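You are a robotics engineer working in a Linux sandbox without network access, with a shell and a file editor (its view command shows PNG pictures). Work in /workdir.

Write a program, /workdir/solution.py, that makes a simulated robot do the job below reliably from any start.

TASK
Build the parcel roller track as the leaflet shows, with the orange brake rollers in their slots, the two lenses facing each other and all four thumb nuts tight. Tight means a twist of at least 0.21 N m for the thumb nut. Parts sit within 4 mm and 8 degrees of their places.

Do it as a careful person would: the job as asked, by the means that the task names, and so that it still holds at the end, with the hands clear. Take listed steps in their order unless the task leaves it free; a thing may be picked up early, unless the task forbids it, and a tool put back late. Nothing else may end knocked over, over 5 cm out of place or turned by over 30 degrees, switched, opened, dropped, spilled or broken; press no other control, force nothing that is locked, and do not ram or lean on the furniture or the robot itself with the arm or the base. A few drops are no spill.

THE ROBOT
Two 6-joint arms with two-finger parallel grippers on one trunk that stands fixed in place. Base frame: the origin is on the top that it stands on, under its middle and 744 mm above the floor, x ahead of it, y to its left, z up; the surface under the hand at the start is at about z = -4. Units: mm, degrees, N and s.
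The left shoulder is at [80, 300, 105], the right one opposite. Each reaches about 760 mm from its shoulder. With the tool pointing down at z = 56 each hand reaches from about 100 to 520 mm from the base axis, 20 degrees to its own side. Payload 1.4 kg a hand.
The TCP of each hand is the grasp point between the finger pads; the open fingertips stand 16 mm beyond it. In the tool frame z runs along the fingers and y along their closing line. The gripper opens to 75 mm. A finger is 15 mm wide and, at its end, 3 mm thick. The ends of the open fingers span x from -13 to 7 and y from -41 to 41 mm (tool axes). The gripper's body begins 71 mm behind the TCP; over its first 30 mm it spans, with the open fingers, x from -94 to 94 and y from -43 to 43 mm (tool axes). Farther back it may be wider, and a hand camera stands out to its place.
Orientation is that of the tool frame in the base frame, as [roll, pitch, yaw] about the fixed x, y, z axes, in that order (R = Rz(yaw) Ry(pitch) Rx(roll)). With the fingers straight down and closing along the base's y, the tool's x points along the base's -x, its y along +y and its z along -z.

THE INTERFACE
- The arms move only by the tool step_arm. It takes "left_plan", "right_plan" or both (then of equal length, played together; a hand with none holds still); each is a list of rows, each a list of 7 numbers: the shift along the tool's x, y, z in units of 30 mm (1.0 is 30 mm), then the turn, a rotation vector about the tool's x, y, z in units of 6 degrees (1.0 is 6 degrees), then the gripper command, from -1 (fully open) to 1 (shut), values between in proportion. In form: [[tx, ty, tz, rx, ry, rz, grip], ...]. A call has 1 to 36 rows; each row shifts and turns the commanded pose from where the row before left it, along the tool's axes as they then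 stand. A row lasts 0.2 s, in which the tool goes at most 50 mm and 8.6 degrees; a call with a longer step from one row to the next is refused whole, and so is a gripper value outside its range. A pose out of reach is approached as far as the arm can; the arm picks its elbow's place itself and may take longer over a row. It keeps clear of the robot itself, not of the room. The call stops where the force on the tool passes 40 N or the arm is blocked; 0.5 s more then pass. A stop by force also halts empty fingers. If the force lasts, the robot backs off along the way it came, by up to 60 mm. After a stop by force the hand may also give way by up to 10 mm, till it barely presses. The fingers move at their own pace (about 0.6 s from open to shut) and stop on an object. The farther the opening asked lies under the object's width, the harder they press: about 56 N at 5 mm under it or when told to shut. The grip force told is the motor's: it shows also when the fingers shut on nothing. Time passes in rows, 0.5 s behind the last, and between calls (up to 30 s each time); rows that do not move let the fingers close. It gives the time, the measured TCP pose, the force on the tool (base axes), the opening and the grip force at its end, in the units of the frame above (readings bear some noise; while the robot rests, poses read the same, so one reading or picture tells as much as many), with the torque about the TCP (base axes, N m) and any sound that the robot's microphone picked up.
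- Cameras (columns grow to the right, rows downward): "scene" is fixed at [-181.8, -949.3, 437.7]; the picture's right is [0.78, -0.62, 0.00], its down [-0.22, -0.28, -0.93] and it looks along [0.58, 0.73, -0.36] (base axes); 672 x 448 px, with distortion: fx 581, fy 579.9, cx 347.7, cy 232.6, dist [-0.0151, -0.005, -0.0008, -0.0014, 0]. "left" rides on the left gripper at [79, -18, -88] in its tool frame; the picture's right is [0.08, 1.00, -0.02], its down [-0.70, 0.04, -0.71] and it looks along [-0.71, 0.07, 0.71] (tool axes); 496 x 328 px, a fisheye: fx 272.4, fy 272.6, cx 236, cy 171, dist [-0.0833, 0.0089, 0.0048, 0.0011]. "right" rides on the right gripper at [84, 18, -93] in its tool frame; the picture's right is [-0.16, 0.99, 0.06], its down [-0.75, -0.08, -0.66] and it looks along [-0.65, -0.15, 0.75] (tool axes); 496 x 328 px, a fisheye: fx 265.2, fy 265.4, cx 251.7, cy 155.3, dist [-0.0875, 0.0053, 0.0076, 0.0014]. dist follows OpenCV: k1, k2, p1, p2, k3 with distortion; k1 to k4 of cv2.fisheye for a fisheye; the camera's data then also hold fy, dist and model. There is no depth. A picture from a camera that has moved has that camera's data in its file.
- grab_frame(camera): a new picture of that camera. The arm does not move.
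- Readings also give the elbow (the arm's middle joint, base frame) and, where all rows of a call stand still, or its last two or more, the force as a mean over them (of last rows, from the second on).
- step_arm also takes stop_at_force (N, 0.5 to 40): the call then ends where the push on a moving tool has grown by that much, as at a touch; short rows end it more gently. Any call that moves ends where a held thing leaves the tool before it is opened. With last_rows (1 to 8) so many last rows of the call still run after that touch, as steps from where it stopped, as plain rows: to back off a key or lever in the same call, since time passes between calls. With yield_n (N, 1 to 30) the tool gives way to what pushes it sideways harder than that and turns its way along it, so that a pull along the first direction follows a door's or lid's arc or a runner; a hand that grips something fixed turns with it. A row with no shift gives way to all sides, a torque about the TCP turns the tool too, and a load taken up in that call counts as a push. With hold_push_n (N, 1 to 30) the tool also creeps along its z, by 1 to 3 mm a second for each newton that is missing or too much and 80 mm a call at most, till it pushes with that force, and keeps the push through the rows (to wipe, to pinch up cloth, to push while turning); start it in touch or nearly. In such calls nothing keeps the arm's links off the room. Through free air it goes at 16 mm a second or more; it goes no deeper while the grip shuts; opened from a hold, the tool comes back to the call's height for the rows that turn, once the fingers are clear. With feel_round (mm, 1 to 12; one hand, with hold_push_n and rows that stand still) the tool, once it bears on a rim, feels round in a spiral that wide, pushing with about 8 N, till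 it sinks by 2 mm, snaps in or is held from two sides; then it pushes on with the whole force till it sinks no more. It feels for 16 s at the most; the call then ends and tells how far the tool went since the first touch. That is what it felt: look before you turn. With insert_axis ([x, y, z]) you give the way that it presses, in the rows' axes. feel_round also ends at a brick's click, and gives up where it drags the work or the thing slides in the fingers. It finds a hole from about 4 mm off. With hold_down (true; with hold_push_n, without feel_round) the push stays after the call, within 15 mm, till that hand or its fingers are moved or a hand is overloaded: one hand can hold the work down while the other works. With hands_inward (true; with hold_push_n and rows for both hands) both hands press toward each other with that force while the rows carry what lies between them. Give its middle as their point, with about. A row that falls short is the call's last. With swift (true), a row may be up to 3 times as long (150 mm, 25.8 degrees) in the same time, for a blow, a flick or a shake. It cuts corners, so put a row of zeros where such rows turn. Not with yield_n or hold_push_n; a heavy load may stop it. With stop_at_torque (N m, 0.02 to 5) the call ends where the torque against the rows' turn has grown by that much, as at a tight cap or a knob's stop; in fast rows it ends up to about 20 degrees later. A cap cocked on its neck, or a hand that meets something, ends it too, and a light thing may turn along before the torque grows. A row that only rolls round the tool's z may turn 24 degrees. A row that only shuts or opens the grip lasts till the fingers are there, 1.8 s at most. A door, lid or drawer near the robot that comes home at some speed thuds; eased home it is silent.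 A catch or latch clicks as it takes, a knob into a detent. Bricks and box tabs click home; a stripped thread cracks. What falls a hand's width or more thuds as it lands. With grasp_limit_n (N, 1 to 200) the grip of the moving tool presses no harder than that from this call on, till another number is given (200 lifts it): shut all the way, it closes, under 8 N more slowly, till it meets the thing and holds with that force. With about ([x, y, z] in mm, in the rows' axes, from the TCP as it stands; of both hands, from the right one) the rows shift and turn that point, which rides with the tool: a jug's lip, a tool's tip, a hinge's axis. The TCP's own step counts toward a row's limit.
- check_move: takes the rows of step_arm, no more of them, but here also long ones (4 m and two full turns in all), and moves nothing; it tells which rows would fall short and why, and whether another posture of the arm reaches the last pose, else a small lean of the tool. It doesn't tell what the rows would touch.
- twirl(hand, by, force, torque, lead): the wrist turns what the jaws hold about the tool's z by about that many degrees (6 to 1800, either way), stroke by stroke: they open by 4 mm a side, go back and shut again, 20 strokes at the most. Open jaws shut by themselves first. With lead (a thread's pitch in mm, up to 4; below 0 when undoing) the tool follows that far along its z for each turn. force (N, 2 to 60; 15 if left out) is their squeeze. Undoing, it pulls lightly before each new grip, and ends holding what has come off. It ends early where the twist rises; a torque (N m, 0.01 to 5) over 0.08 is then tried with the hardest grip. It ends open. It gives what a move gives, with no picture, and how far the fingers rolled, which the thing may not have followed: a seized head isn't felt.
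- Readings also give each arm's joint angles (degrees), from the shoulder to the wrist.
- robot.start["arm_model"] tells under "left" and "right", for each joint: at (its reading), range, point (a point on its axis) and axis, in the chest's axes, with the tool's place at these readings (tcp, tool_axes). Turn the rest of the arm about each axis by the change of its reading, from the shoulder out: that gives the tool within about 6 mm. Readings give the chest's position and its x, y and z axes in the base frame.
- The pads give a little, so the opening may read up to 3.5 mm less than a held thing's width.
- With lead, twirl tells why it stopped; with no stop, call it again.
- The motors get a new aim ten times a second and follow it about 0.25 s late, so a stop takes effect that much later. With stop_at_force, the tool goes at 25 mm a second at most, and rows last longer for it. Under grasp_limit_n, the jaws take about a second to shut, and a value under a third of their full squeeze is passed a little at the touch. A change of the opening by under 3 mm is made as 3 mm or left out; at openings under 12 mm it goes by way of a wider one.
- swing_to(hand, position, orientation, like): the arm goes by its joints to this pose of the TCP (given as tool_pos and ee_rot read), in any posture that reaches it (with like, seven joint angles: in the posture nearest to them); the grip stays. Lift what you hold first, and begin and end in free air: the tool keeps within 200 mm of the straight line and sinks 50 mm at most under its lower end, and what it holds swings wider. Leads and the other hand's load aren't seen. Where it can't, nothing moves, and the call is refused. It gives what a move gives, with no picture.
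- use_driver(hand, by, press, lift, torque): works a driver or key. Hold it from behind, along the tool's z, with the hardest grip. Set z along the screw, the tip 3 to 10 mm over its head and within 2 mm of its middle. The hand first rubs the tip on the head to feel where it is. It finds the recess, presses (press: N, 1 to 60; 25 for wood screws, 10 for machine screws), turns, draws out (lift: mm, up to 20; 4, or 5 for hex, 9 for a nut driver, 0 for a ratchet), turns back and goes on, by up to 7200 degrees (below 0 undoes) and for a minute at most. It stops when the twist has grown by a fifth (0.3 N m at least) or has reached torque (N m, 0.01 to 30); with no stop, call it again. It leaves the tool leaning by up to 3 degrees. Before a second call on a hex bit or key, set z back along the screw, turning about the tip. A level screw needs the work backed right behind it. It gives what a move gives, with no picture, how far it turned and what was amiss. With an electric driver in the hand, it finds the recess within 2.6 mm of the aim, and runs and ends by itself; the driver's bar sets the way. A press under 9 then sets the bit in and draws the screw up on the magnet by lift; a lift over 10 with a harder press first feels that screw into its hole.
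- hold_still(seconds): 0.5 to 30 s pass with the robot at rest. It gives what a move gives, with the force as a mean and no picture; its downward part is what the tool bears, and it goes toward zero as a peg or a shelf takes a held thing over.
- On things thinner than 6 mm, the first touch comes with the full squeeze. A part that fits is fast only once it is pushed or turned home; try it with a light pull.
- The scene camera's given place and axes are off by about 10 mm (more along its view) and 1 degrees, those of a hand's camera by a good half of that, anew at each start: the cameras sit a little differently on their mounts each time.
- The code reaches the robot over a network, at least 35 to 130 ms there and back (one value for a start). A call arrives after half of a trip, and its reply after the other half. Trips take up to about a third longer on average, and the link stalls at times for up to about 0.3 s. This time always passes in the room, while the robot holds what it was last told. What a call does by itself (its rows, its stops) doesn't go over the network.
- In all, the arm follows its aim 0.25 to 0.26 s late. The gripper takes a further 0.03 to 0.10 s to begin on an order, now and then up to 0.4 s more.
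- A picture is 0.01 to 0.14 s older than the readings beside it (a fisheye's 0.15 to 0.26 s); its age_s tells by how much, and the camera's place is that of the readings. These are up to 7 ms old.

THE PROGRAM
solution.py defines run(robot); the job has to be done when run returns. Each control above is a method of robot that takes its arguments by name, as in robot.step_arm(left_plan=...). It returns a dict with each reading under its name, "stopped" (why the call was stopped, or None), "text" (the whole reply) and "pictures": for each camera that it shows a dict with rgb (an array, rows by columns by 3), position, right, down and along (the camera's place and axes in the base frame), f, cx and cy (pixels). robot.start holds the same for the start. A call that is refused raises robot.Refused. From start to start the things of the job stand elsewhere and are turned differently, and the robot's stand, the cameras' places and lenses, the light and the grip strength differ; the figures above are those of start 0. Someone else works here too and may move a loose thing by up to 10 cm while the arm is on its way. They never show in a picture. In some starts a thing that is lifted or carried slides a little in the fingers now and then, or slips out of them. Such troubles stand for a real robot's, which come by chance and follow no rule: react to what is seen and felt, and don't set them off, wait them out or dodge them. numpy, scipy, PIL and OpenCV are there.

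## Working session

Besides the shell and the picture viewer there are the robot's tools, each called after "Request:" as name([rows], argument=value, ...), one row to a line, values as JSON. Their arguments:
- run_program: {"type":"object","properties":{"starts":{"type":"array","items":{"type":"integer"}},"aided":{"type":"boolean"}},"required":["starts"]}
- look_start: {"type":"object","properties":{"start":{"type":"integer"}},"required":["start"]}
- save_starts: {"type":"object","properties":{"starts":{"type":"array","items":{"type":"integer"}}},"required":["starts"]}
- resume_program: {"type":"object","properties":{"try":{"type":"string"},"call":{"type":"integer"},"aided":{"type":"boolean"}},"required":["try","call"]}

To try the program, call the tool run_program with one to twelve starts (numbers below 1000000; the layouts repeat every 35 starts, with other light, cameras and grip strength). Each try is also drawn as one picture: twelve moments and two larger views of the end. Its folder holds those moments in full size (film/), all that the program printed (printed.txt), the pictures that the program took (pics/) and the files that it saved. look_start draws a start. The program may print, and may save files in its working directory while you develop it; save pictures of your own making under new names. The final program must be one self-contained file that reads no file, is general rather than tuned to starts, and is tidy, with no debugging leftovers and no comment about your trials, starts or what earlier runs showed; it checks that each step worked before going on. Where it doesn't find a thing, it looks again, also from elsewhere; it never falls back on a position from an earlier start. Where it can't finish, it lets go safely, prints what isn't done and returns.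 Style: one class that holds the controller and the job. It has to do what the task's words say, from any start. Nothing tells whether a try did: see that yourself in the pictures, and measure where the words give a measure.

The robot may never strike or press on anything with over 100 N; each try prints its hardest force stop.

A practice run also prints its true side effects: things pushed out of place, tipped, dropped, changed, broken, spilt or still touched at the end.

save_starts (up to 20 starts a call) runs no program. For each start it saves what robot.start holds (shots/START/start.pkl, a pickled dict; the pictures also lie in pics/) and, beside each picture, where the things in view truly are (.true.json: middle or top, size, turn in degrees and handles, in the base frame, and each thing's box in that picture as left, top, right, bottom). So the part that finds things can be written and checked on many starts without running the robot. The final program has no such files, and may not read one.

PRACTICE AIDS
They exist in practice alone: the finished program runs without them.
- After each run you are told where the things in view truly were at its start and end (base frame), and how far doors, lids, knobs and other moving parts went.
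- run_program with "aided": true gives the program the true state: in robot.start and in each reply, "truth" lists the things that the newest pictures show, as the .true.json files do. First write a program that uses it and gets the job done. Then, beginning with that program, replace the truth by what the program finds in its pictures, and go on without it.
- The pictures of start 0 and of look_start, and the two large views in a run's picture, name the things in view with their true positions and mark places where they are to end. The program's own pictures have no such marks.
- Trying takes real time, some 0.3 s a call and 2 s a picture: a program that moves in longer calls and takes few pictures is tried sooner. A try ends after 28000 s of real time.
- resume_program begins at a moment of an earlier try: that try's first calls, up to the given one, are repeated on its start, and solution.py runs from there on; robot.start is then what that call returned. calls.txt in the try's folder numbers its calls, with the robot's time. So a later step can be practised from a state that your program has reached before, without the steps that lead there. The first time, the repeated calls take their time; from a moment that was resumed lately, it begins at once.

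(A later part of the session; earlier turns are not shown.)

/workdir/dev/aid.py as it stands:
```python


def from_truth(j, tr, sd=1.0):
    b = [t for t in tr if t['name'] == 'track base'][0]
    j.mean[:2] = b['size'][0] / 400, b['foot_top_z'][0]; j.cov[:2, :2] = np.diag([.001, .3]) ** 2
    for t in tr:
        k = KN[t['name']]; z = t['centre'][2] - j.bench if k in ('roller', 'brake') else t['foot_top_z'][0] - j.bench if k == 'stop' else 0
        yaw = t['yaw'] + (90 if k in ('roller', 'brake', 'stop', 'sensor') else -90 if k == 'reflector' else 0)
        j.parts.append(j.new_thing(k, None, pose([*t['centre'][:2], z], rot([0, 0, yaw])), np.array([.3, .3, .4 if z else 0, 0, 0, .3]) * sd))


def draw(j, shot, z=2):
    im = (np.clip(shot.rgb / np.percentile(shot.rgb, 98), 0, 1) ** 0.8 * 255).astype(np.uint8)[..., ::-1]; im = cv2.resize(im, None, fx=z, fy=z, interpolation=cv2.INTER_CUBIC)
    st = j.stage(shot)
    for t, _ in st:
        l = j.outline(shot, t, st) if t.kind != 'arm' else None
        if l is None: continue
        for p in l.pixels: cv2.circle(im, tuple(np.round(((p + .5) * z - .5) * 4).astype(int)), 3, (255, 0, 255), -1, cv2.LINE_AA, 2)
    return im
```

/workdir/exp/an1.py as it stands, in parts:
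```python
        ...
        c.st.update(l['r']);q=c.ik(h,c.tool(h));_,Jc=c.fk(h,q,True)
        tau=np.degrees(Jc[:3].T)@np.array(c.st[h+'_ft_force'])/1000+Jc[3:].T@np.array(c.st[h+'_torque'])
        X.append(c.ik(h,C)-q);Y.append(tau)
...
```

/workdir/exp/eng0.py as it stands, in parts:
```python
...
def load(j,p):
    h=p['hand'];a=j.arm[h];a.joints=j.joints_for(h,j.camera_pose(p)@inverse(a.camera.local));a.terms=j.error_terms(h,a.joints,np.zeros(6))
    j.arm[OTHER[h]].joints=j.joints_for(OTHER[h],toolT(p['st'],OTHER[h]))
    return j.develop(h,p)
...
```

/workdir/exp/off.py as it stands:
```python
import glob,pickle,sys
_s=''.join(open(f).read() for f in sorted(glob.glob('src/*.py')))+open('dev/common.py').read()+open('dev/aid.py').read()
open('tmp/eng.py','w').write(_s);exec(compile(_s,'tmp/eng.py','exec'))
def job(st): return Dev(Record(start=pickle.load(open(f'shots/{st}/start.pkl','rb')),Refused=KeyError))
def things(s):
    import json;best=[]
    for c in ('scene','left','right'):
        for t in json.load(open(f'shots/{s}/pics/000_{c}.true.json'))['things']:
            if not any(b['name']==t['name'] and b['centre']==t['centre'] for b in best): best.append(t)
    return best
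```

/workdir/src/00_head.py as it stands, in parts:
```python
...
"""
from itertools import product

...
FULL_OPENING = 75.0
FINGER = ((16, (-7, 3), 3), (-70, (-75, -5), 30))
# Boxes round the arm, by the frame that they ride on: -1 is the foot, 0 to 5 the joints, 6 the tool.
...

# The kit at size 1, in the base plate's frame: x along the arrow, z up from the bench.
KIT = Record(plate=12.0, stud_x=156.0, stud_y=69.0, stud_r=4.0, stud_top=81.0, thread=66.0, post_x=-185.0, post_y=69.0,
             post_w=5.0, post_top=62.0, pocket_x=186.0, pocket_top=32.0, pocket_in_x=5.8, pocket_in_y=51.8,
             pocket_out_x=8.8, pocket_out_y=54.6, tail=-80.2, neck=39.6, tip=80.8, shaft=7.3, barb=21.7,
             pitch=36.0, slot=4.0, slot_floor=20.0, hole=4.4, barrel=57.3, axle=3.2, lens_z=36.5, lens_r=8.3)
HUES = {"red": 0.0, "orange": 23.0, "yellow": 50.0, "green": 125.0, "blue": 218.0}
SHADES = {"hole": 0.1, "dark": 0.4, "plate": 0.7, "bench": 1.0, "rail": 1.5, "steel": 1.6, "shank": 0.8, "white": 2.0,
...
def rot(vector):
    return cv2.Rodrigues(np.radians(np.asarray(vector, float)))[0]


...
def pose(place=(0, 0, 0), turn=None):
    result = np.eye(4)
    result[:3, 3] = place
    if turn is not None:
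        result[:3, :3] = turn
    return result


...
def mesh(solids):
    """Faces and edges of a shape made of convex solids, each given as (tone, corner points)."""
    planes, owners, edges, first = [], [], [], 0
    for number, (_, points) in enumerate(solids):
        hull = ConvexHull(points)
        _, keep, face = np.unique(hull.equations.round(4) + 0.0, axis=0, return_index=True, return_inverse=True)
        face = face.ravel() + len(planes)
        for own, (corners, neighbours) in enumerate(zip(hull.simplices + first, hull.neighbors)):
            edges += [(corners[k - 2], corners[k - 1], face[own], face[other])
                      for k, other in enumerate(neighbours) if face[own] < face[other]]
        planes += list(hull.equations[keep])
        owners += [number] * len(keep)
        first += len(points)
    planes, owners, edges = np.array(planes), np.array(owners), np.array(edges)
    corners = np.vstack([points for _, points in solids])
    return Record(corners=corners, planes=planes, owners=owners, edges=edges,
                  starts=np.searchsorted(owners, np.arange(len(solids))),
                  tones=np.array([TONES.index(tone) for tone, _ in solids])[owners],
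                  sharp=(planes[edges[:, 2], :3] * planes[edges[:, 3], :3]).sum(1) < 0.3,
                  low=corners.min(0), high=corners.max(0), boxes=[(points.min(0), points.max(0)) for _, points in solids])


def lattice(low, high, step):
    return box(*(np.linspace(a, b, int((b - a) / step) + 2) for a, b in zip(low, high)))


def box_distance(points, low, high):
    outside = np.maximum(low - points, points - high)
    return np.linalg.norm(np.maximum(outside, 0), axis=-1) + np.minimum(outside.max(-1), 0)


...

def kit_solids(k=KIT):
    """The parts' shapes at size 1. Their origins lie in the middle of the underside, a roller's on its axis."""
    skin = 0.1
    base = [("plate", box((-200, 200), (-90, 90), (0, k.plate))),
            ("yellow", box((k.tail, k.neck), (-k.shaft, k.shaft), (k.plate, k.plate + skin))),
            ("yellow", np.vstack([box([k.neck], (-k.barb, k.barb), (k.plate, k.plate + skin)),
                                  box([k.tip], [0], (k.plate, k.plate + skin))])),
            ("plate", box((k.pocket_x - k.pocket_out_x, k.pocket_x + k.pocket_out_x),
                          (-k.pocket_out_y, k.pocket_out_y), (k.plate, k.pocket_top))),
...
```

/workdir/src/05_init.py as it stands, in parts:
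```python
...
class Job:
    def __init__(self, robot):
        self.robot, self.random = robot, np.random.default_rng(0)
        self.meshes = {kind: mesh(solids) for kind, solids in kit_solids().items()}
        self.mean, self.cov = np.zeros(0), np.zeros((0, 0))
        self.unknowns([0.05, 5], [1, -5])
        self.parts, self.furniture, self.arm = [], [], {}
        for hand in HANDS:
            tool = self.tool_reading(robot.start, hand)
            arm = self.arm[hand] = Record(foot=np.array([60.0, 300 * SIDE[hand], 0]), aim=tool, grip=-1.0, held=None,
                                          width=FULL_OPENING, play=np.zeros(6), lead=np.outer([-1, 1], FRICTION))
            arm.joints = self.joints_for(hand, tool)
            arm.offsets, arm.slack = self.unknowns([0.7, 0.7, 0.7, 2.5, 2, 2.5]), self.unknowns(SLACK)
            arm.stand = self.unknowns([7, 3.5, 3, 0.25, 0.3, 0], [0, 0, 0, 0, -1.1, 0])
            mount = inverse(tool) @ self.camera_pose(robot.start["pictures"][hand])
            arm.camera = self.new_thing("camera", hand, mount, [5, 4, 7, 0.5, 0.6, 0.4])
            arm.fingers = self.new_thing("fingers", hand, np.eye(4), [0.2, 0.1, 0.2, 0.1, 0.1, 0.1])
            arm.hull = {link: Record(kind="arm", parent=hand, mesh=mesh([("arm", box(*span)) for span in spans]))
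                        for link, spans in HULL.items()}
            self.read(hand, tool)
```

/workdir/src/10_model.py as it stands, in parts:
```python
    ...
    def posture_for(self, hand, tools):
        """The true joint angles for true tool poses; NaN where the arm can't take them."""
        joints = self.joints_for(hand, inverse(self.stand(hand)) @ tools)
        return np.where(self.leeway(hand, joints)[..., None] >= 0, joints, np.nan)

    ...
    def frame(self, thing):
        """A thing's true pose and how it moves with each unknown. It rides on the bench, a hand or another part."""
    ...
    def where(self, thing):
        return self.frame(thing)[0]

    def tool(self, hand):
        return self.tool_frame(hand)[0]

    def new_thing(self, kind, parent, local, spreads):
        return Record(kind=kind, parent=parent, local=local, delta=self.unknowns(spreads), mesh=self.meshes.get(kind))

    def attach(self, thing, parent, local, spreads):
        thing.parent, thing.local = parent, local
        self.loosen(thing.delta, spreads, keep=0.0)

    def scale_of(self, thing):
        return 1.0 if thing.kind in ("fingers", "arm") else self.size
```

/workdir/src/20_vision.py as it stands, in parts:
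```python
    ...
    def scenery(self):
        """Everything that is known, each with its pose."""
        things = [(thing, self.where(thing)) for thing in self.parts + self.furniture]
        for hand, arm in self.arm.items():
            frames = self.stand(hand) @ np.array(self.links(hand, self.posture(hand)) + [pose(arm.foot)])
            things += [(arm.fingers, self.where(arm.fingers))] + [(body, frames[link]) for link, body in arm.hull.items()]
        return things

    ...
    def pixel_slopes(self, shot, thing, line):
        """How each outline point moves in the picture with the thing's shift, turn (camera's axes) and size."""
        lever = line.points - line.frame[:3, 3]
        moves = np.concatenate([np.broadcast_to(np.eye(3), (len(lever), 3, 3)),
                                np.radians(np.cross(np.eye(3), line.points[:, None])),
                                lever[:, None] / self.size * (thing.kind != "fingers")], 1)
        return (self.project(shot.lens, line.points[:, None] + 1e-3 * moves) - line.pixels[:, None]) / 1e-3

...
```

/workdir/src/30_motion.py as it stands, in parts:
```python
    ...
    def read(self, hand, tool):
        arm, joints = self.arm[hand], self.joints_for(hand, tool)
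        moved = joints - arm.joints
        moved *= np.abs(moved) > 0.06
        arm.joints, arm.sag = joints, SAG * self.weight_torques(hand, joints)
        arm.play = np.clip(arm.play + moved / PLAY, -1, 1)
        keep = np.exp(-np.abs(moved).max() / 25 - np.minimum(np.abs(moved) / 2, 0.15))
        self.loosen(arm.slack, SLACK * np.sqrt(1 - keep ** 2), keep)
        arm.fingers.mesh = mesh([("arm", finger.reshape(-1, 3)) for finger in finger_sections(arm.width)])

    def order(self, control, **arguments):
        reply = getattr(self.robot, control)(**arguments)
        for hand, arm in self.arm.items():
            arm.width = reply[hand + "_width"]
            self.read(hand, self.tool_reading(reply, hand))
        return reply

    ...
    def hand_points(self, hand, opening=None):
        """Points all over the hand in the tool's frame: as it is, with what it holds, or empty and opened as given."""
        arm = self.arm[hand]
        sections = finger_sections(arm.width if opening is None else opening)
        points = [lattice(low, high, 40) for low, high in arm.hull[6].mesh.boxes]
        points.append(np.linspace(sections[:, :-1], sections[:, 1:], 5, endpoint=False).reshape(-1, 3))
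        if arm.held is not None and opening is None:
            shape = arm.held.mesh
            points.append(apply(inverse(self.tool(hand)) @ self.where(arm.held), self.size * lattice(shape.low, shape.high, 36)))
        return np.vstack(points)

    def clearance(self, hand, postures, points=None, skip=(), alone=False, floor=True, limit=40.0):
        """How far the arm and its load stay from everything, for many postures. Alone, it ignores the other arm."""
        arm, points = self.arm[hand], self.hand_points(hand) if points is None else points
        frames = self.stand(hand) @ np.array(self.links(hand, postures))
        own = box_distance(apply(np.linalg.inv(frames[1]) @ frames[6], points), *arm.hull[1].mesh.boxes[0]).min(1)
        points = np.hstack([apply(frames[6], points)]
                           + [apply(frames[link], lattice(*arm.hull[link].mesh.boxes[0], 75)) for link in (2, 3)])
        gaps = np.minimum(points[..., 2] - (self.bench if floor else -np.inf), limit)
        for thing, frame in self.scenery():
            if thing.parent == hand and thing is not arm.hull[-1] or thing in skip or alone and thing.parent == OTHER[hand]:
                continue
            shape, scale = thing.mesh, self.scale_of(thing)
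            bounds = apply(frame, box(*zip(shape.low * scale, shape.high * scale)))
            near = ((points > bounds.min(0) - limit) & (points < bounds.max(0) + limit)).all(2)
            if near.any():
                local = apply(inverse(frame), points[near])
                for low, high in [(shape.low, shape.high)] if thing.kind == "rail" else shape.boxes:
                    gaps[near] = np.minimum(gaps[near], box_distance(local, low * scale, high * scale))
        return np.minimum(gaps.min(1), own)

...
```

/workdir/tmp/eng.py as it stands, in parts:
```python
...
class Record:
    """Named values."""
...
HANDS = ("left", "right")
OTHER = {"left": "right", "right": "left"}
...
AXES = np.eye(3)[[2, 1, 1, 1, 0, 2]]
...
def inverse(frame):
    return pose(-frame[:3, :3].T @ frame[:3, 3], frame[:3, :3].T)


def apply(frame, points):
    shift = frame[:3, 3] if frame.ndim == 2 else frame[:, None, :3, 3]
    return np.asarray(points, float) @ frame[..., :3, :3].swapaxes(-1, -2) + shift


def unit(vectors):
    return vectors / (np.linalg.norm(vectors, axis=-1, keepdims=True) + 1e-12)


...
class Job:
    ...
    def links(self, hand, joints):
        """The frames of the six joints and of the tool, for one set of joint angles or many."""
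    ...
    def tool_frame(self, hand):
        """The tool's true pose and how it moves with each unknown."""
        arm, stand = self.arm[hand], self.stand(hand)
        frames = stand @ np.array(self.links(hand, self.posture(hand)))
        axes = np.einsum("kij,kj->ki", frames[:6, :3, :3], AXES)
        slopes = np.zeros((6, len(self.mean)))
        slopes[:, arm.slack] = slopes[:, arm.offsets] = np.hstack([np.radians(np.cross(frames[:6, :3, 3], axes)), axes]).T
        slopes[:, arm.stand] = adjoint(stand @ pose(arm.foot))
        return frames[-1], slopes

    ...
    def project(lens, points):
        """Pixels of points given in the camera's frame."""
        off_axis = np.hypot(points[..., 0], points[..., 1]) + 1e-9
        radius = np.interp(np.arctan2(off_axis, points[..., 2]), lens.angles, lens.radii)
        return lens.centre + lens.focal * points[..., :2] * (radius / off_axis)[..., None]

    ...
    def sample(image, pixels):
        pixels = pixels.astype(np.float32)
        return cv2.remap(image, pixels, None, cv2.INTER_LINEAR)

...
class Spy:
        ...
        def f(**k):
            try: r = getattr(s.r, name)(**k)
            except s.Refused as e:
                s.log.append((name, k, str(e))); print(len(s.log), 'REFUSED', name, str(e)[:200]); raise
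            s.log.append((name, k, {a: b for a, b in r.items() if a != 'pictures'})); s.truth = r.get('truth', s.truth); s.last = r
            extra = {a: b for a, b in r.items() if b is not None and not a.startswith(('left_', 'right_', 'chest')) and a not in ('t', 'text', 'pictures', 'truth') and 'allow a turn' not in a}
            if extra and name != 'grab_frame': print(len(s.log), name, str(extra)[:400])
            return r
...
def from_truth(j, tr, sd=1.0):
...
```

View /workdir/tmp/a.png

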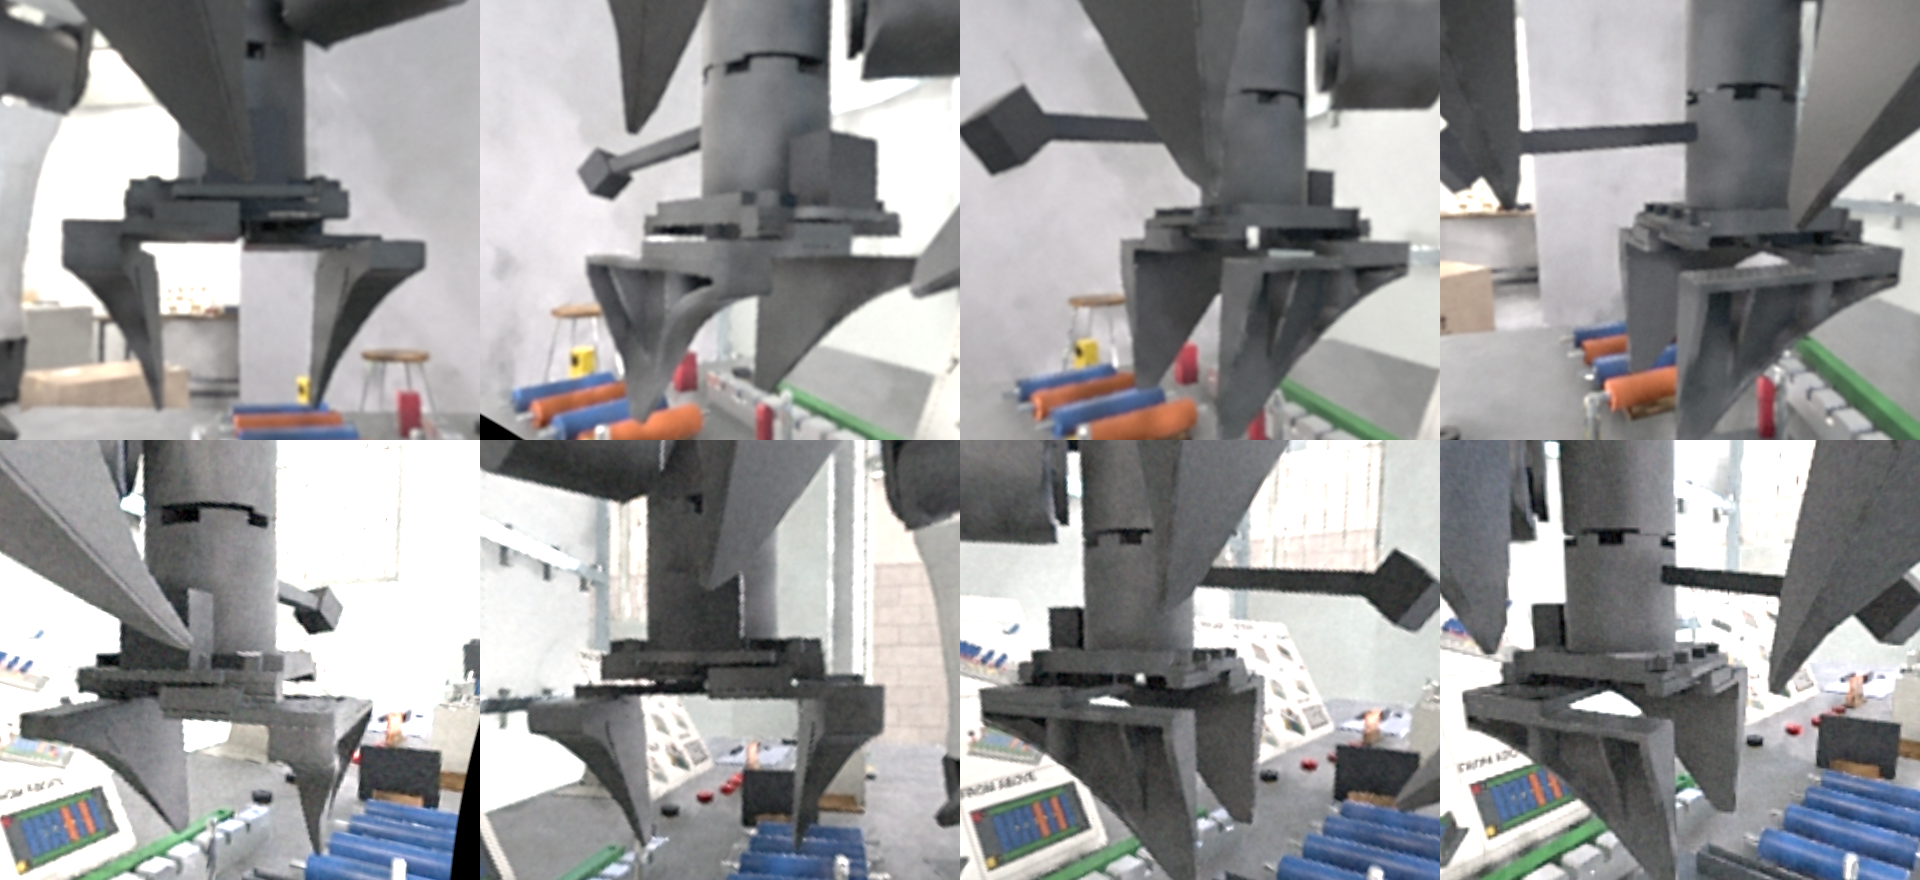

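```bash
cd /workdir; cat > exp/t3.py <<'E'
from off import *
SEC=eval(sys.argv[1])
def secs(w): return np.array([[[(x,s*(w/2+t),z) for x,t in((xf,0),(xf,tf),(xr,tr),(xb,tb),(xb,0))] for z,xf,tf,xr,tr,xb,tb in SEC] for s in(-1,1)])
A=pickle.load(open('runs/010_start28/pics.pkl','rb'));P=[p for p in A if p['tag']=='other']
def wire(im,f,w):
    for S in secs(w):
        for k,L in enumerate(S.transpose(1,0,2)): cv2.polylines(im,[np.round(f(L)*8).astype(np.int32)],False,[(0,0,255),(0,160,255),(0,255,0),(255,128,0),(255,0,255)][k],1,cv2.LINE_AA,3)
ims=[]
for p in [P[i] for i in (0,1,3,7)]:
    T=p['tools'][OTHER[p['hand']]];F=inverse(p['C'])@T;eye=inverse(F)[:3,3]
    c=np.array([-20,0,-40]);d=unit(c-eye);r=unit(np.cross([0,0,1],d));dn=np.cross(d,r);z=2.6
    U,V=np.meshgrid(np.arange(-240,240)/z,np.arange(-120,240)/z);X=c+U[...,None]*r+V[...,None]*dn
    im=Job.sample(p['rgb'].astype(np.float32),Job.project(Record(**p['lens']),apply(F,X)));im=(np.clip(im/150,0,1)**.7*255).astype(np.uint8)[...,::-1].copy()
    wire(im,lambda L:np.c_[(L-eye)@r,(L-eye)@dn]/((L-eye)@d)[:,None]*np.linalg.norm(c-eye)*z+[240,120],75);ims.append(im)
O=[p for p in A if p['tag']=='own'];r2=[]
for p in [O[i] for i in(3,0,7,5)]:
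    F=inverse(p['C'])@p['tools'][p['hand']];im=(np.clip(p['rgb'].astype(np.float32)/150,0,1)**.7*255).astype(np.uint8)[110:,8:488,::-1];im=cv2.resize(im,None,fx=2,fy=2,interpolation=cv2.INTER_CUBIC)
    wire(im,lambda L:(Job.project(Record(**p['lens']),apply(F,L))-[8,110]+.5)*2-.5,p['width'][p['hand']]);r2.append(im)
print([p['width'][p['hand']] for p in O])
cv2.imwrite('tmp/a.png',np.vstack([np.hstack(ims),np.hstack(r2[:2]),np.hstack(r2[2:])]))
E
python3 exp/t3.py "[(16,7,2,1,2.5,-4,2),(0,7.5,4,-5,7,-16,3),(-20,8,5,-13,15,-32,4),(-40,8,6,-24,26,-55,6),(-56,8.5,8,-35,43,-88,8),(-68,8.5,8,-35,43,-88,8)]"
```

```text
[28.3, 18.3, 0.0, 75.0, 28.4, 18.3, 0.0, 75.0]
```

View /workdir/tmp/a.png

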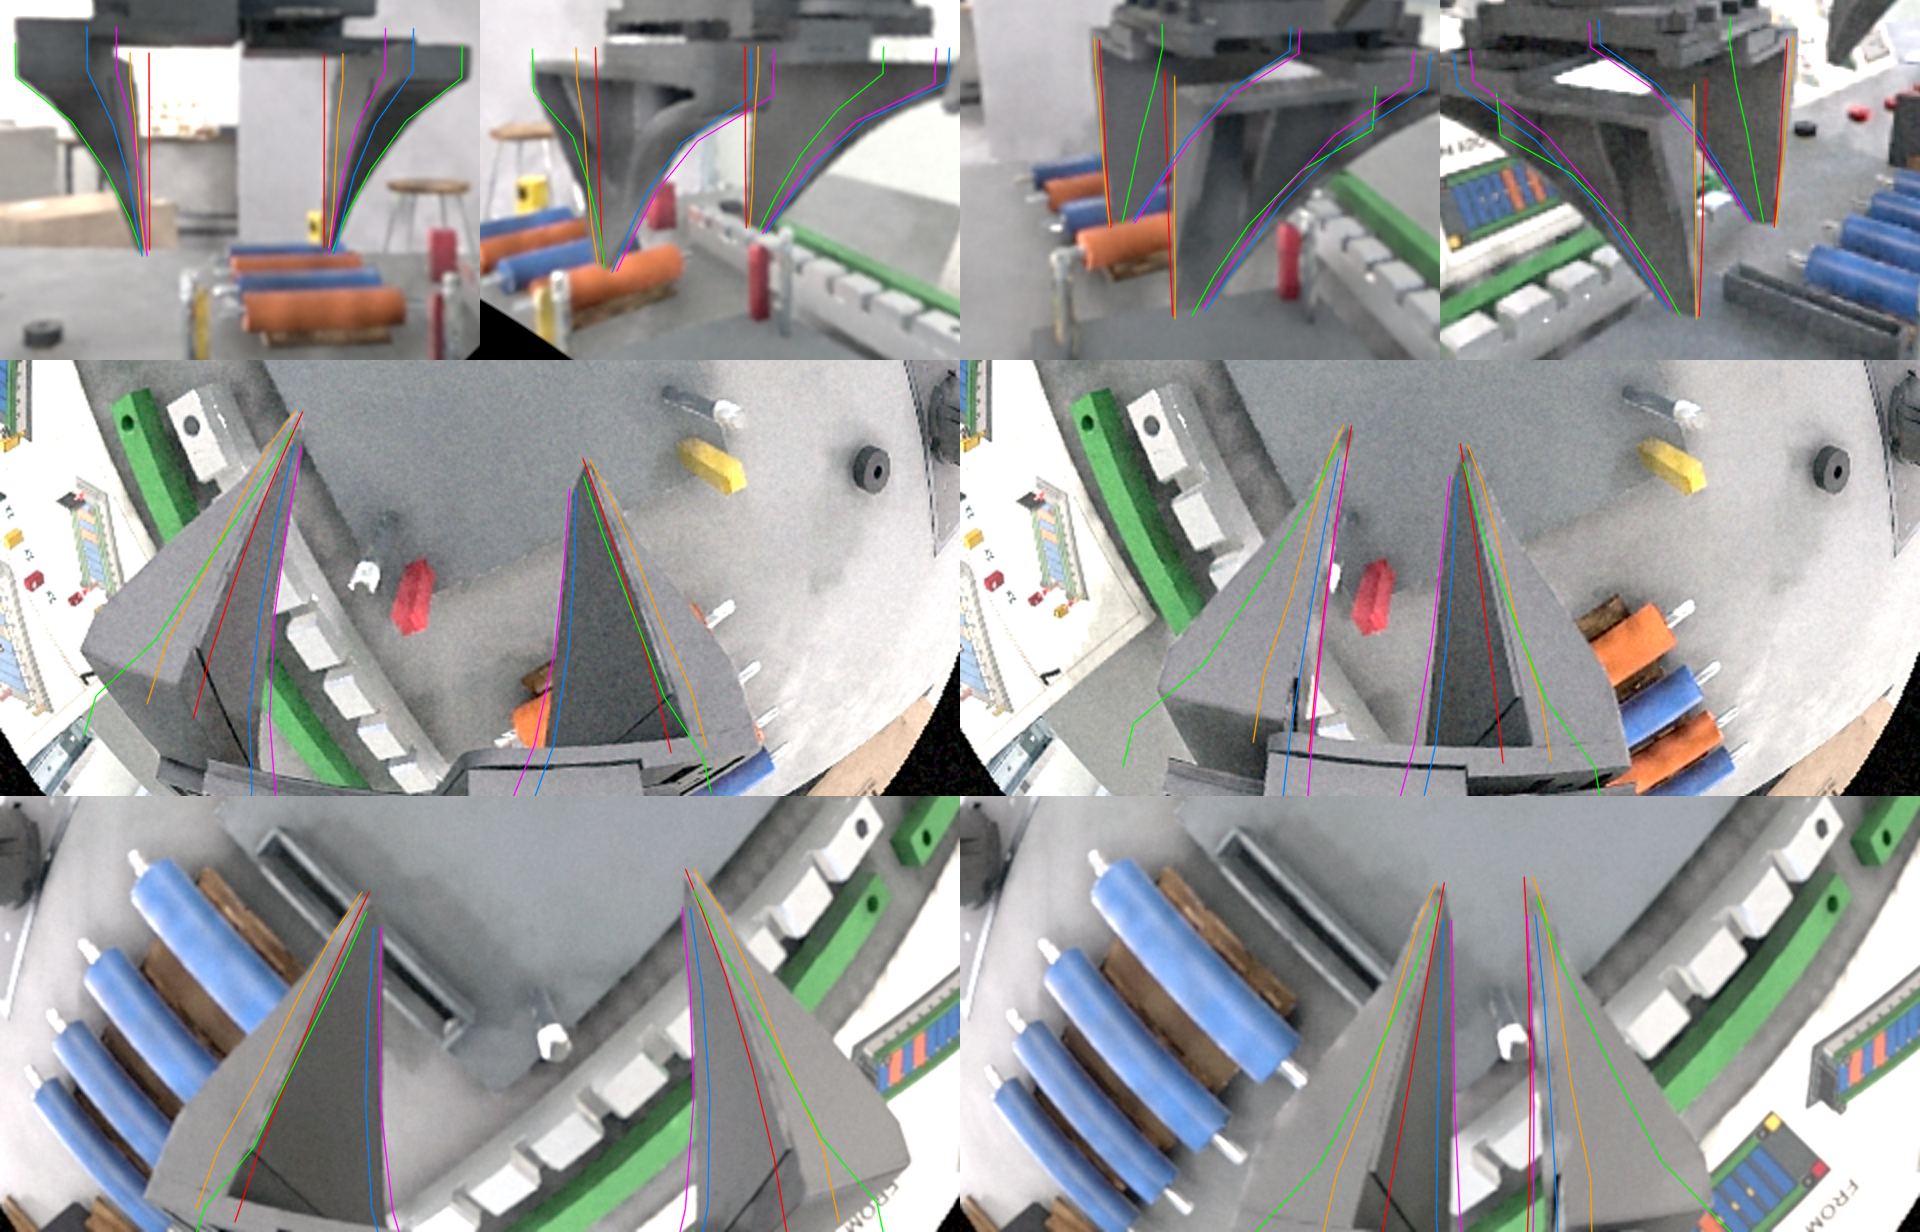

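```bash
cd /workdir; cat > exp/t4.py <<'E'
from off import *
for st in(11,12,28):
    j=job(st);d=pickle.load(open(f'runs/008_start{st}/rec.pkl','rb'))
    for h in HANDS:
        A=[];b=[]
        for n in d['notes']:
            if n['what']!='follow' or n['hand']!=h:continue
            r=d['log'][n['call']-1][2];F=np.array(j.links(h,n['q']));ax=np.einsum('kij,kj->ki',F[:6,:3,:3],AXES);J=np.c_[np.cross(ax,F[6,:3,3]-F[:6,:3,3])/1000,ax]
            W=np.repeat([1/.7,1/.03],3);A.append(W[:,None]*np.linalg.inv(J)*np.radians(n['lead']));b.append(W*np.r_[r[h+'_ft_force'],r[h+'_torque']])
        A=np.vstack(A);b=np.concatenate(b);k=np.linalg.lstsq(A,b,rcond=None)[0];print(st,h,k,(A@k-b).reshape(-1,6).std(0)/W)
E
python3 exp/t4.py
```

```text
11 left [ 1.17 -0.51 -1.01 -0.9  -1.96 -1.82] [2.17 1.05 1.33 0.02 0.03 0.03]
11 right [-1.06 -0.79 -1.42 -1.24 -1.68 -2.27] [1.86 0.66 1.15 0.03 0.03 0.02]
12 left [-0.83 -0.52 -1.03 -0.92 -1.69 -2.2 ] [2.07 1.03 1.28 0.02 0.03 0.02]
12 right [-1.02 -0.86 -1.32 -1.09 -1.83 -1.68] [2.2  0.83 1.24 0.03 0.03 0.02]
28 left [-1.64 -0.68 -0.91 -1.01 -1.75 -2.34] [2.18 1.19 1.23 0.03 0.03 0.02]
28 right [-0.85 -0.43 -1.16 -1.16 -1.35 -2.21] [1.8  0.74 1.09 0.03 0.03 0.02]
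```

```bash
cd /workdir; python3 - <<'E'
s=open('src/00_head.py').read()
a=s.index('FINGER = ');b=s.index('# The kit at size 1')
s=s[:a]+'''# A finger's cross sections: z, its thickness at the front, the x and thickness of its ridge, the x of its back edge.
FINGER = ((16, 2.5, 0, 2.7, -4.5), (0, 7, -5, 7.3, -16), (-20, 13.5, -13, 15, -32), (-40, 21, -24, 27, -56),
          (-56, 26, -35, 44, -90), (-80, 26, -35, 44, -90))
# Boxes round the arm, by the frame that they ride on: -1 is the foot, 0 to 5 the joints, 6 the tool.
HULL = {-1: [((-42, 42), (-42, 42), (0, 140)), ((-38, 38), (-102, 102), (0, 8))],
        1: [((-36, 36), (-42, 42), (-35, 300))],
        2: [((-92, -28), (-36, 36), (-10, 280))],
        3: [((-85, 30), (-32, 32), (0, 108))],
        6: [((-75, -13), (-31, 31), (-170, -100)), ((-94, 6), (-48, 48), (-100, -66)), ((-13, 108), (-32, 32), (-128, -88))]}

'''+s[b:]
a=s.index('def box_distance(');b=s.index('def kit_solids(')
s=s[:a]+'''def distance_to(shape, points):
    """How far points lie outside a shape at the least; negative inside."""
    return np.maximum.reduceat(points @ shape.planes[:, :3].T + shape.planes[:, 3], shape.starts, axis=-1).min(-1)


def finger_sections(opening):
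    """The corners of both fingers' cross sections from tip to root, in the tool's frame."""
    return np.array([[[(x, side * (opening / 2 + y), z) for x, y in ((7.5, 0), (7.5, front), (ridge, thick), (back, 2), (back, 0))]
                      for z, front, ridge, thick, back in FINGER] for side in (-1, 1)])


'''+s[b:]
s=s.replace(", boxes=[(points.min(0), points.max(0)) for _, points in solids])",")")
s=s.replace('''HUES = {''','''# How each part is held and put in: its width and the height of the grip on it, how far the fingertips reach beyond that,
# the turns about z and the shifts along x that the grip may have, and how far the part sinks onto its seat.
FITS = {kind: Record(width=width, height=height, depth=depth, yaws=yaws, shifts=shifts, entry=entry)
        for kinds, width, height, depth, yaws, shifts, entry in (
            (["rail"], 18, 17, 12, (0, 180), (0, -36, 36), 69),
            (["bar"], 18, 11, 7, (0, 180), (0, -30, 30), 35),
            (["roller", "brake"], 28, 0, 6, (0, 180), (0, -15, 15), 14),
            (["nut"], 28, 8, 5, range(0, 360, 15), (0,), 15),
            (["sensor", "reflector"], 24, 36, 9, (90, 270), (0,), 25),
            (["stop"], 8, 60, 11, (0, 180), (0, -20, 20), 20)) for kind in kinds}
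HUES = {''')
open('src/00_head.py','w').write(s)
s=open('src/30_motion.py').read()
s=s.replace('''mesh([("arm", finger.reshape(-1, 3)) for finger in finger_sections(arm.width)])''','''finger_mesh(round(arm.width))''')
s=s.replace("points = [lattice(low, high, 40) for low, high in arm.hull[6].mesh.boxes]","points = [lattice(*zip(*spans), 45) for spans in HULL[6]]")
s=s.replace("sections[:, 1:], 5, endpoint=False)","sections[:, 1:], 2, endpoint=False)")
s=s.replace("own = box_distance(apply(np.linalg.inv(frames[1]) @ frames[6], points), *arm.hull[1].mesh.boxes[0]).min(1)","own = distance_to(arm.hull[1].mesh, apply(np.linalg.inv(frames[1]) @ frames[6], points)).min(1)")
s=s.replace("lattice(*arm.hull[link].mesh.boxes[0], 75)","lattice(*zip(*HULL[link][0]), 75)")
a=s.index("                local = apply(inverse(frame), points[near])");b=s.index("        return np.minimum(gaps.min(1), own)")
s=s[:a]+"                gaps[near] = np.minimum(gaps[near], scale * distance_to(shape, apply(inverse(frame), points[near]) / scale))\n"+s[b:]
open('src/30_motion.py','w').write(s)
s=open('src/00_head.py').read()
s=s.replace("def kit_solids(",'''@cache
def finger_mesh(opening):
    return mesh([("arm", part.reshape(-1, 3)) for finger in finger_sections(opening) for part in (finger[:3], finger[2:])])


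def kit_solids(''').replace("from itertools","from functools import cache\nfrom itertools")
open('src/00_head.py','w').write(s)
s=open('src/05_init.py').read()
s=s.replace('''self.new_thing("fingers", hand, np.eye(4), [0.2, 0.1, 0.2, 0.1, 0.1, 0.1])''','''Record(kind="arm", parent=hand)''')
open('src/05_init.py','w').write(s)
s=open('src/20_vision.py').read()
s=s.replace("(arm.fingers, self.where(arm.fingers))","(arm.fingers, frames[6])").replace(''' / self.size * (thing.kind != "fingers")]''',' / self.size]')
open('src/20_vision.py','w').write(s)
s=open('src/10_model.py').read()
s=s.replace('''return 1.0 if thing.kind in ("fingers", "arm") else self.size''','''return self.size if thing.kind in self.meshes else 1.0''')
open('src/10_model.py','w').write(s)
E
cat > src/50_plan.py <<'E'

    # ---- Choosing grips

    def grips(self, thing):
        """Ways to hold a part, as tool poses in its frame, and how awkward each is."""
        fit, grips, costs = FITS[thing.kind], [], []
        spins = (0, -12, 12, -24, 24) if thing.kind in ("roller", "brake") else (0,)
        for yaw, shift, spin, tilt in product(fit.yaws, fit.shifts, spins, range(-60, 61, 6)):
            turn = rot([spin, 0, 0]) @ rot([0, 0, yaw]) @ rot([0, 180 + tilt, 0])
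            grips.append(pose(self.size * np.array([shift, 0, fit.height]), turn) @ pose([0, 0, fit.depth - FINGER[0][0]]))
            costs.append((tilt / 25) ** 2 + (spin / 14) ** 2 + (shift / 18) ** 2)
        return np.array(grips), np.array(costs)

    def variants(self, thing, frame):
        """The poses that put a part in the same place."""
        if thing.kind in ("roller", "brake"):
            return [frame @ pose(turn=rot([0, 0, yaw]) @ rot([spin, 0, 0])) for yaw in (0, 180) for spin in range(-48, 49, 12)]
        yaws = {"nut": range(0, 360, 15), "sensor": [0], "reflector": [0]}.get(thing.kind, (0, 180))
        return [frame @ pose(turn=rot([0, 0, yaw])) for yaw in yaws]

    def strain(self, hand, tools, rise):
        """How near to its limits the arm comes at tool poses and above them; infinite where it can't get there."""
        leeway = np.minimum(*(self.leeway(hand, self.posture_for(hand, pose([0, 0, lift]) @ tools)) for lift in (0, rise)))
        return np.nan_to_num(5 * np.exp(-leeway / 4), nan=np.inf)

    def room(self, hand, thing, tools, opening):
        """The gap that an open hand has at tool poses and on the way up from them."""
        points, lifts = self.hand_points(hand, opening), np.array([pose([0, 0, lift]) for lift in (0, 12, 25)])
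        postures = self.posture_for(hand, lifts[:, None] @ tools).reshape(-1, 6)
        gaps = self.clearance(hand, postures, points, skip=[thing], alone=True, floor=False, limit=12).reshape(3, -1).min(0)
        return np.where(apply(tools, points)[..., 2].min(1) > self.bench + 1, gaps, -1)

    def choose_grip(self, thing, goal, rise):
        """The best hand and grip that both take a part from where it is and set it down at a pose, or None."""
        (grips, awkward), here = self.grips(thing), self.where(thing)
        goals, width, best = np.array(self.variants(thing, goal)), FITS[thing.kind].width * self.size, None
        for hand in HANDS:
            ends = goals[:, None] @ grips
            lean = np.degrees(np.arccos(np.clip(-ends[..., 2, 2], -1, 1)))
            across = np.degrees(np.arcsin(np.clip(ends[..., 2, 1], -1, 1)))
            costs = self.strain(hand, ends, rise) + (across / 10) ** 2 + (lean / 50) ** 2
            which = costs.argmin(0)
            costs = costs.min(0) + awkward + self.strain(hand, here @ grips, 30)
            few = np.argsort(costs)[:min(60, np.isfinite(costs).sum())]
            if not len(few):
                continue
            gaps = np.array([self.room(hand, thing, here @ grips[few], width + 8),
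                             self.room(hand, thing, ends[which[few], few], width + 3)])
            costs = costs[few] + np.where(gaps > 0, 6 * np.exp(-gaps / 4), np.inf).sum(0)
            number = few[costs.argmin()]
            if costs.min() < (best.cost if best else np.inf):
                best = Record(cost=costs.min(), hand=hand, grip=grips[number], variant=inverse(goal) @ goals[which[number]])
                best.gaps = gaps[:, costs.argmin()]  # DEV
        return best

    def seats(self, brake_slots):
        """Where the parts go, in the base plate's frame at size 1 and in the leaflet's order."""
        k = KIT
        rollers = [("brake" if slot in brake_slots else "roller",
                    pose([(slot - 3.5) * k.pitch, 0, k.plate + k.slot_floor + k.axle], rot([0, 0, 90]))) for slot in range(8)]
        steps = [[("rail", pose([0, y, k.plate])) for y in (k.stud_y, -k.stud_y)],
                 [seat for seat in rollers if seat[0] == "roller"], [seat for seat in rollers if seat[0] == "brake"],
                 [("bar", pose([0, y, k.plate + 34])) for y in (k.stud_y, -k.stud_y)],
                 [("nut", pose([x, y, k.thread])) for x in (-k.stud_x, k.stud_x) for y in (k.stud_y, -k.stud_y)],
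                 [("reflector", pose([k.post_x, k.post_y, k.post_top - FITS["reflector"].entry], rot([0, 0, -90]))),
                  ("sensor", pose([k.post_x, -k.post_y, k.post_top - FITS["sensor"].entry], rot([0, 0, 90]))),
                  ("stop", pose([k.pocket_x, 0, k.plate], rot([0, 0, 90])))]]
        return [[Record(kind=kind, local=local, part=None) for kind, local in step] for step in steps]

    def on_base(self, local):
        return self.where(self.base) @ pose(self.size * local[:3, 3], local[:3, :3])
E
cat > exp/t5.py <<'E'
from off import *
for st in range(35):
    j=job(st);from_truth(j,things(st));j.base=j.parts[0];out=[];t0=time.time()
    for h in HANDS:j.mean[j.arm[h].offsets][3]=-2.5
    for step in j.seats((4,6)):
        if step[0].kind=='nut':continue
        o=[]
        for kind in dict.fromkeys(s.kind for s in step):
            S=sorted([s for s in step if s.kind==kind],key=lambda s:j.on_base(s.local)[1,3]);P=sorted([p for p in j.parts if p.kind==kind],key=lambda p:j.where(p)[1,3])
            for s,p in zip(S,P):
                b=j.choose_grip(p,j.on_base(s.local),FITS[kind].entry*j.size+15)
                o.append('XXX' if b is None else f'{b.hand[0]}{b.cost:<2.0f}');j.attach(p,j.base,s.local,[0]*6)
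        out.append(' '.join(o))
    print(f'{st:2d}',' | '.join(out),round(time.time()-t0),flush=True)
E
python3 exp/t5.py
```

```text
 0 r3  l4  | r1  r1  r1  r5  l5  l5  | r6  l6  | r5  l6  | XXX l1  r2  1
 1 r2  l3  | r1  r1  r1  r4  l4  l4  | l5  l4  | r3  l4  | XXX XXX r1  1
 2 r3  r6  | r1  r1  r1  r4  l4  l4  | l5  l4  | r3  XXX | l4  l2  r2  1
 3 r4  l5  | r1  r1  r1  r5  l5  l5  | l5  l5  | r7  l7  | l2  l2  r1  1
 4 r3  l3  | r1  r1  r1  r4  l4  l4  | r5  l6  | r4  l5  | l2  l10 r2  1
 5 r3  l6  | r1  r1  r1  r5  l5  l5  | r5  r7  | XXX XXX | l7  XXX r2  1
 6 r4  l3  | r1  r1  r1  r5  l5  l5  | l5  l5  | r5  l4  | r4  l3  r1  1
 7 r3  l3  | r1  r1  r1  r5  l4  l4  | l4  l4  | r7  l5  | l4  l6  r1  1
 8 r3  l3  | r1  r1  r1  r4  l4  l4  | l6  l4  | r4  l6  | l2  XXX r1  1
 9 r3  l3  | r1  r1  r1  r4  l5  l4  | l5  l4  | r3  l4  | l6  l3  r1  1
10 r4  l3  | r1  r1  r1  r4  l4  l4  | l5  l5  | XXX l4  | l3  r2  1
11 r3  l5  | r1  r1  r1  r4  l4  l4  | r5  l6  | r3  l6  | l7  l2  r2  1
12 r3  l4  | r1  r1  r1  r4  l6  l4  | l6  l6  | XXX l5  | l2  l5  r1  1
13 r4  l2  | r1  r1  l2  l5  l4  l4  | l4  l4  | r5  l3  | l2  XXX r2  1
14 r3  l3  | r1  r2  r2  r4  l4  l4  | l4  l4  | r3  XXX | XXX l2  r1  1
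15 r3  l5  | r1  r1  r1  r4  l5  l5  | r5  r9  | r3  r7  | l3  l2  r1  1
16 r3  l3  | r1  r1  r1  r4  l4  l4  | l5  l4  | r3  l4  | XXX l7  r1  1
17 r3  l4  | r1  r1  r1  r6  l4  l4  | l4  l4  | XXX l4  | XXX l3  r2  1
18 l3  l2  | l2  l1  l1  l4  l4  l4  | l4  l4  | l6  l3  | XXX l3  r1  1
19 r3  l4  | r1  r1  r1  r5  l4  l4  | l5  l4  | r3  l4  | l2  XXX r1  1
20 l4  l3  | r2  l2  l1  l5  l5  l5  | l5  l5  | r6  l4  | l2  l3  r1  1
21 r3  l3  | r1  r1  r1  r6  l4  l4  | l4  l4  | r5  l4  | XXX l3  r1  1
22 r4  l3  | r1  r1  r1  r5  l4  l4  | l6  l5  | r5  XXX | l6  r1  1
23 r4  XXX | r1  r1  r1  r5  l4  l4  | l4  l4  | r4  XXX | XXX l2  r1  1
24 r3  r4  | r2  r1  r1  r4  l4  l4  | r6  l6  | r3  l5  | r2  XXX r1  1
25 r4  l5  | r1  r1  r1  r5  l5  l5  | l11 l5  | r4  XXX | l2  XXX r1  1
26 r4  l4  | r1  r1  r1  r5  l5  l5  | l6  l5  | r4  l5  | l5  l2  r1  1
27 r5  l3  | r1  r1  l2  l5  l4  l4  | l4  l4  | l9  l3  | l7  XXX r1  1
28 r4  l3  | r1  r1  r1  r5  l4  l4  | l5  l5  | r5  XXX | l3  l2  r1  1
29 r3  l4  | r1  r1  r1  r4  l4  l4  | r6  l6  | XXX l5  | l3  l1  r1  1
30 l3  l2  | r1  r2  l1  l4  l4  l4  | l4  l4  | r5  l3  | l2  XXX r1  1
31 r6  l3  | r1  r1  r2  l6  l5  l5  | l5  l5  | r6  l5  | l2  l2  r1  1
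32 r3  l4  | r1  r1  r1  r5  l5  l5  | l6  l5  | r6  l5  | XXX l2  r1  1
33 r3  l3  | r1  r1  r1  r5  l4  l4  | l5  l4  | r4  l3  | l2  l3  r1  1
34 r3  l4  | r1  r1  r1  r5  l5  l5  | l5  l5  | r8  l5  | l3  l2  r7  1
```

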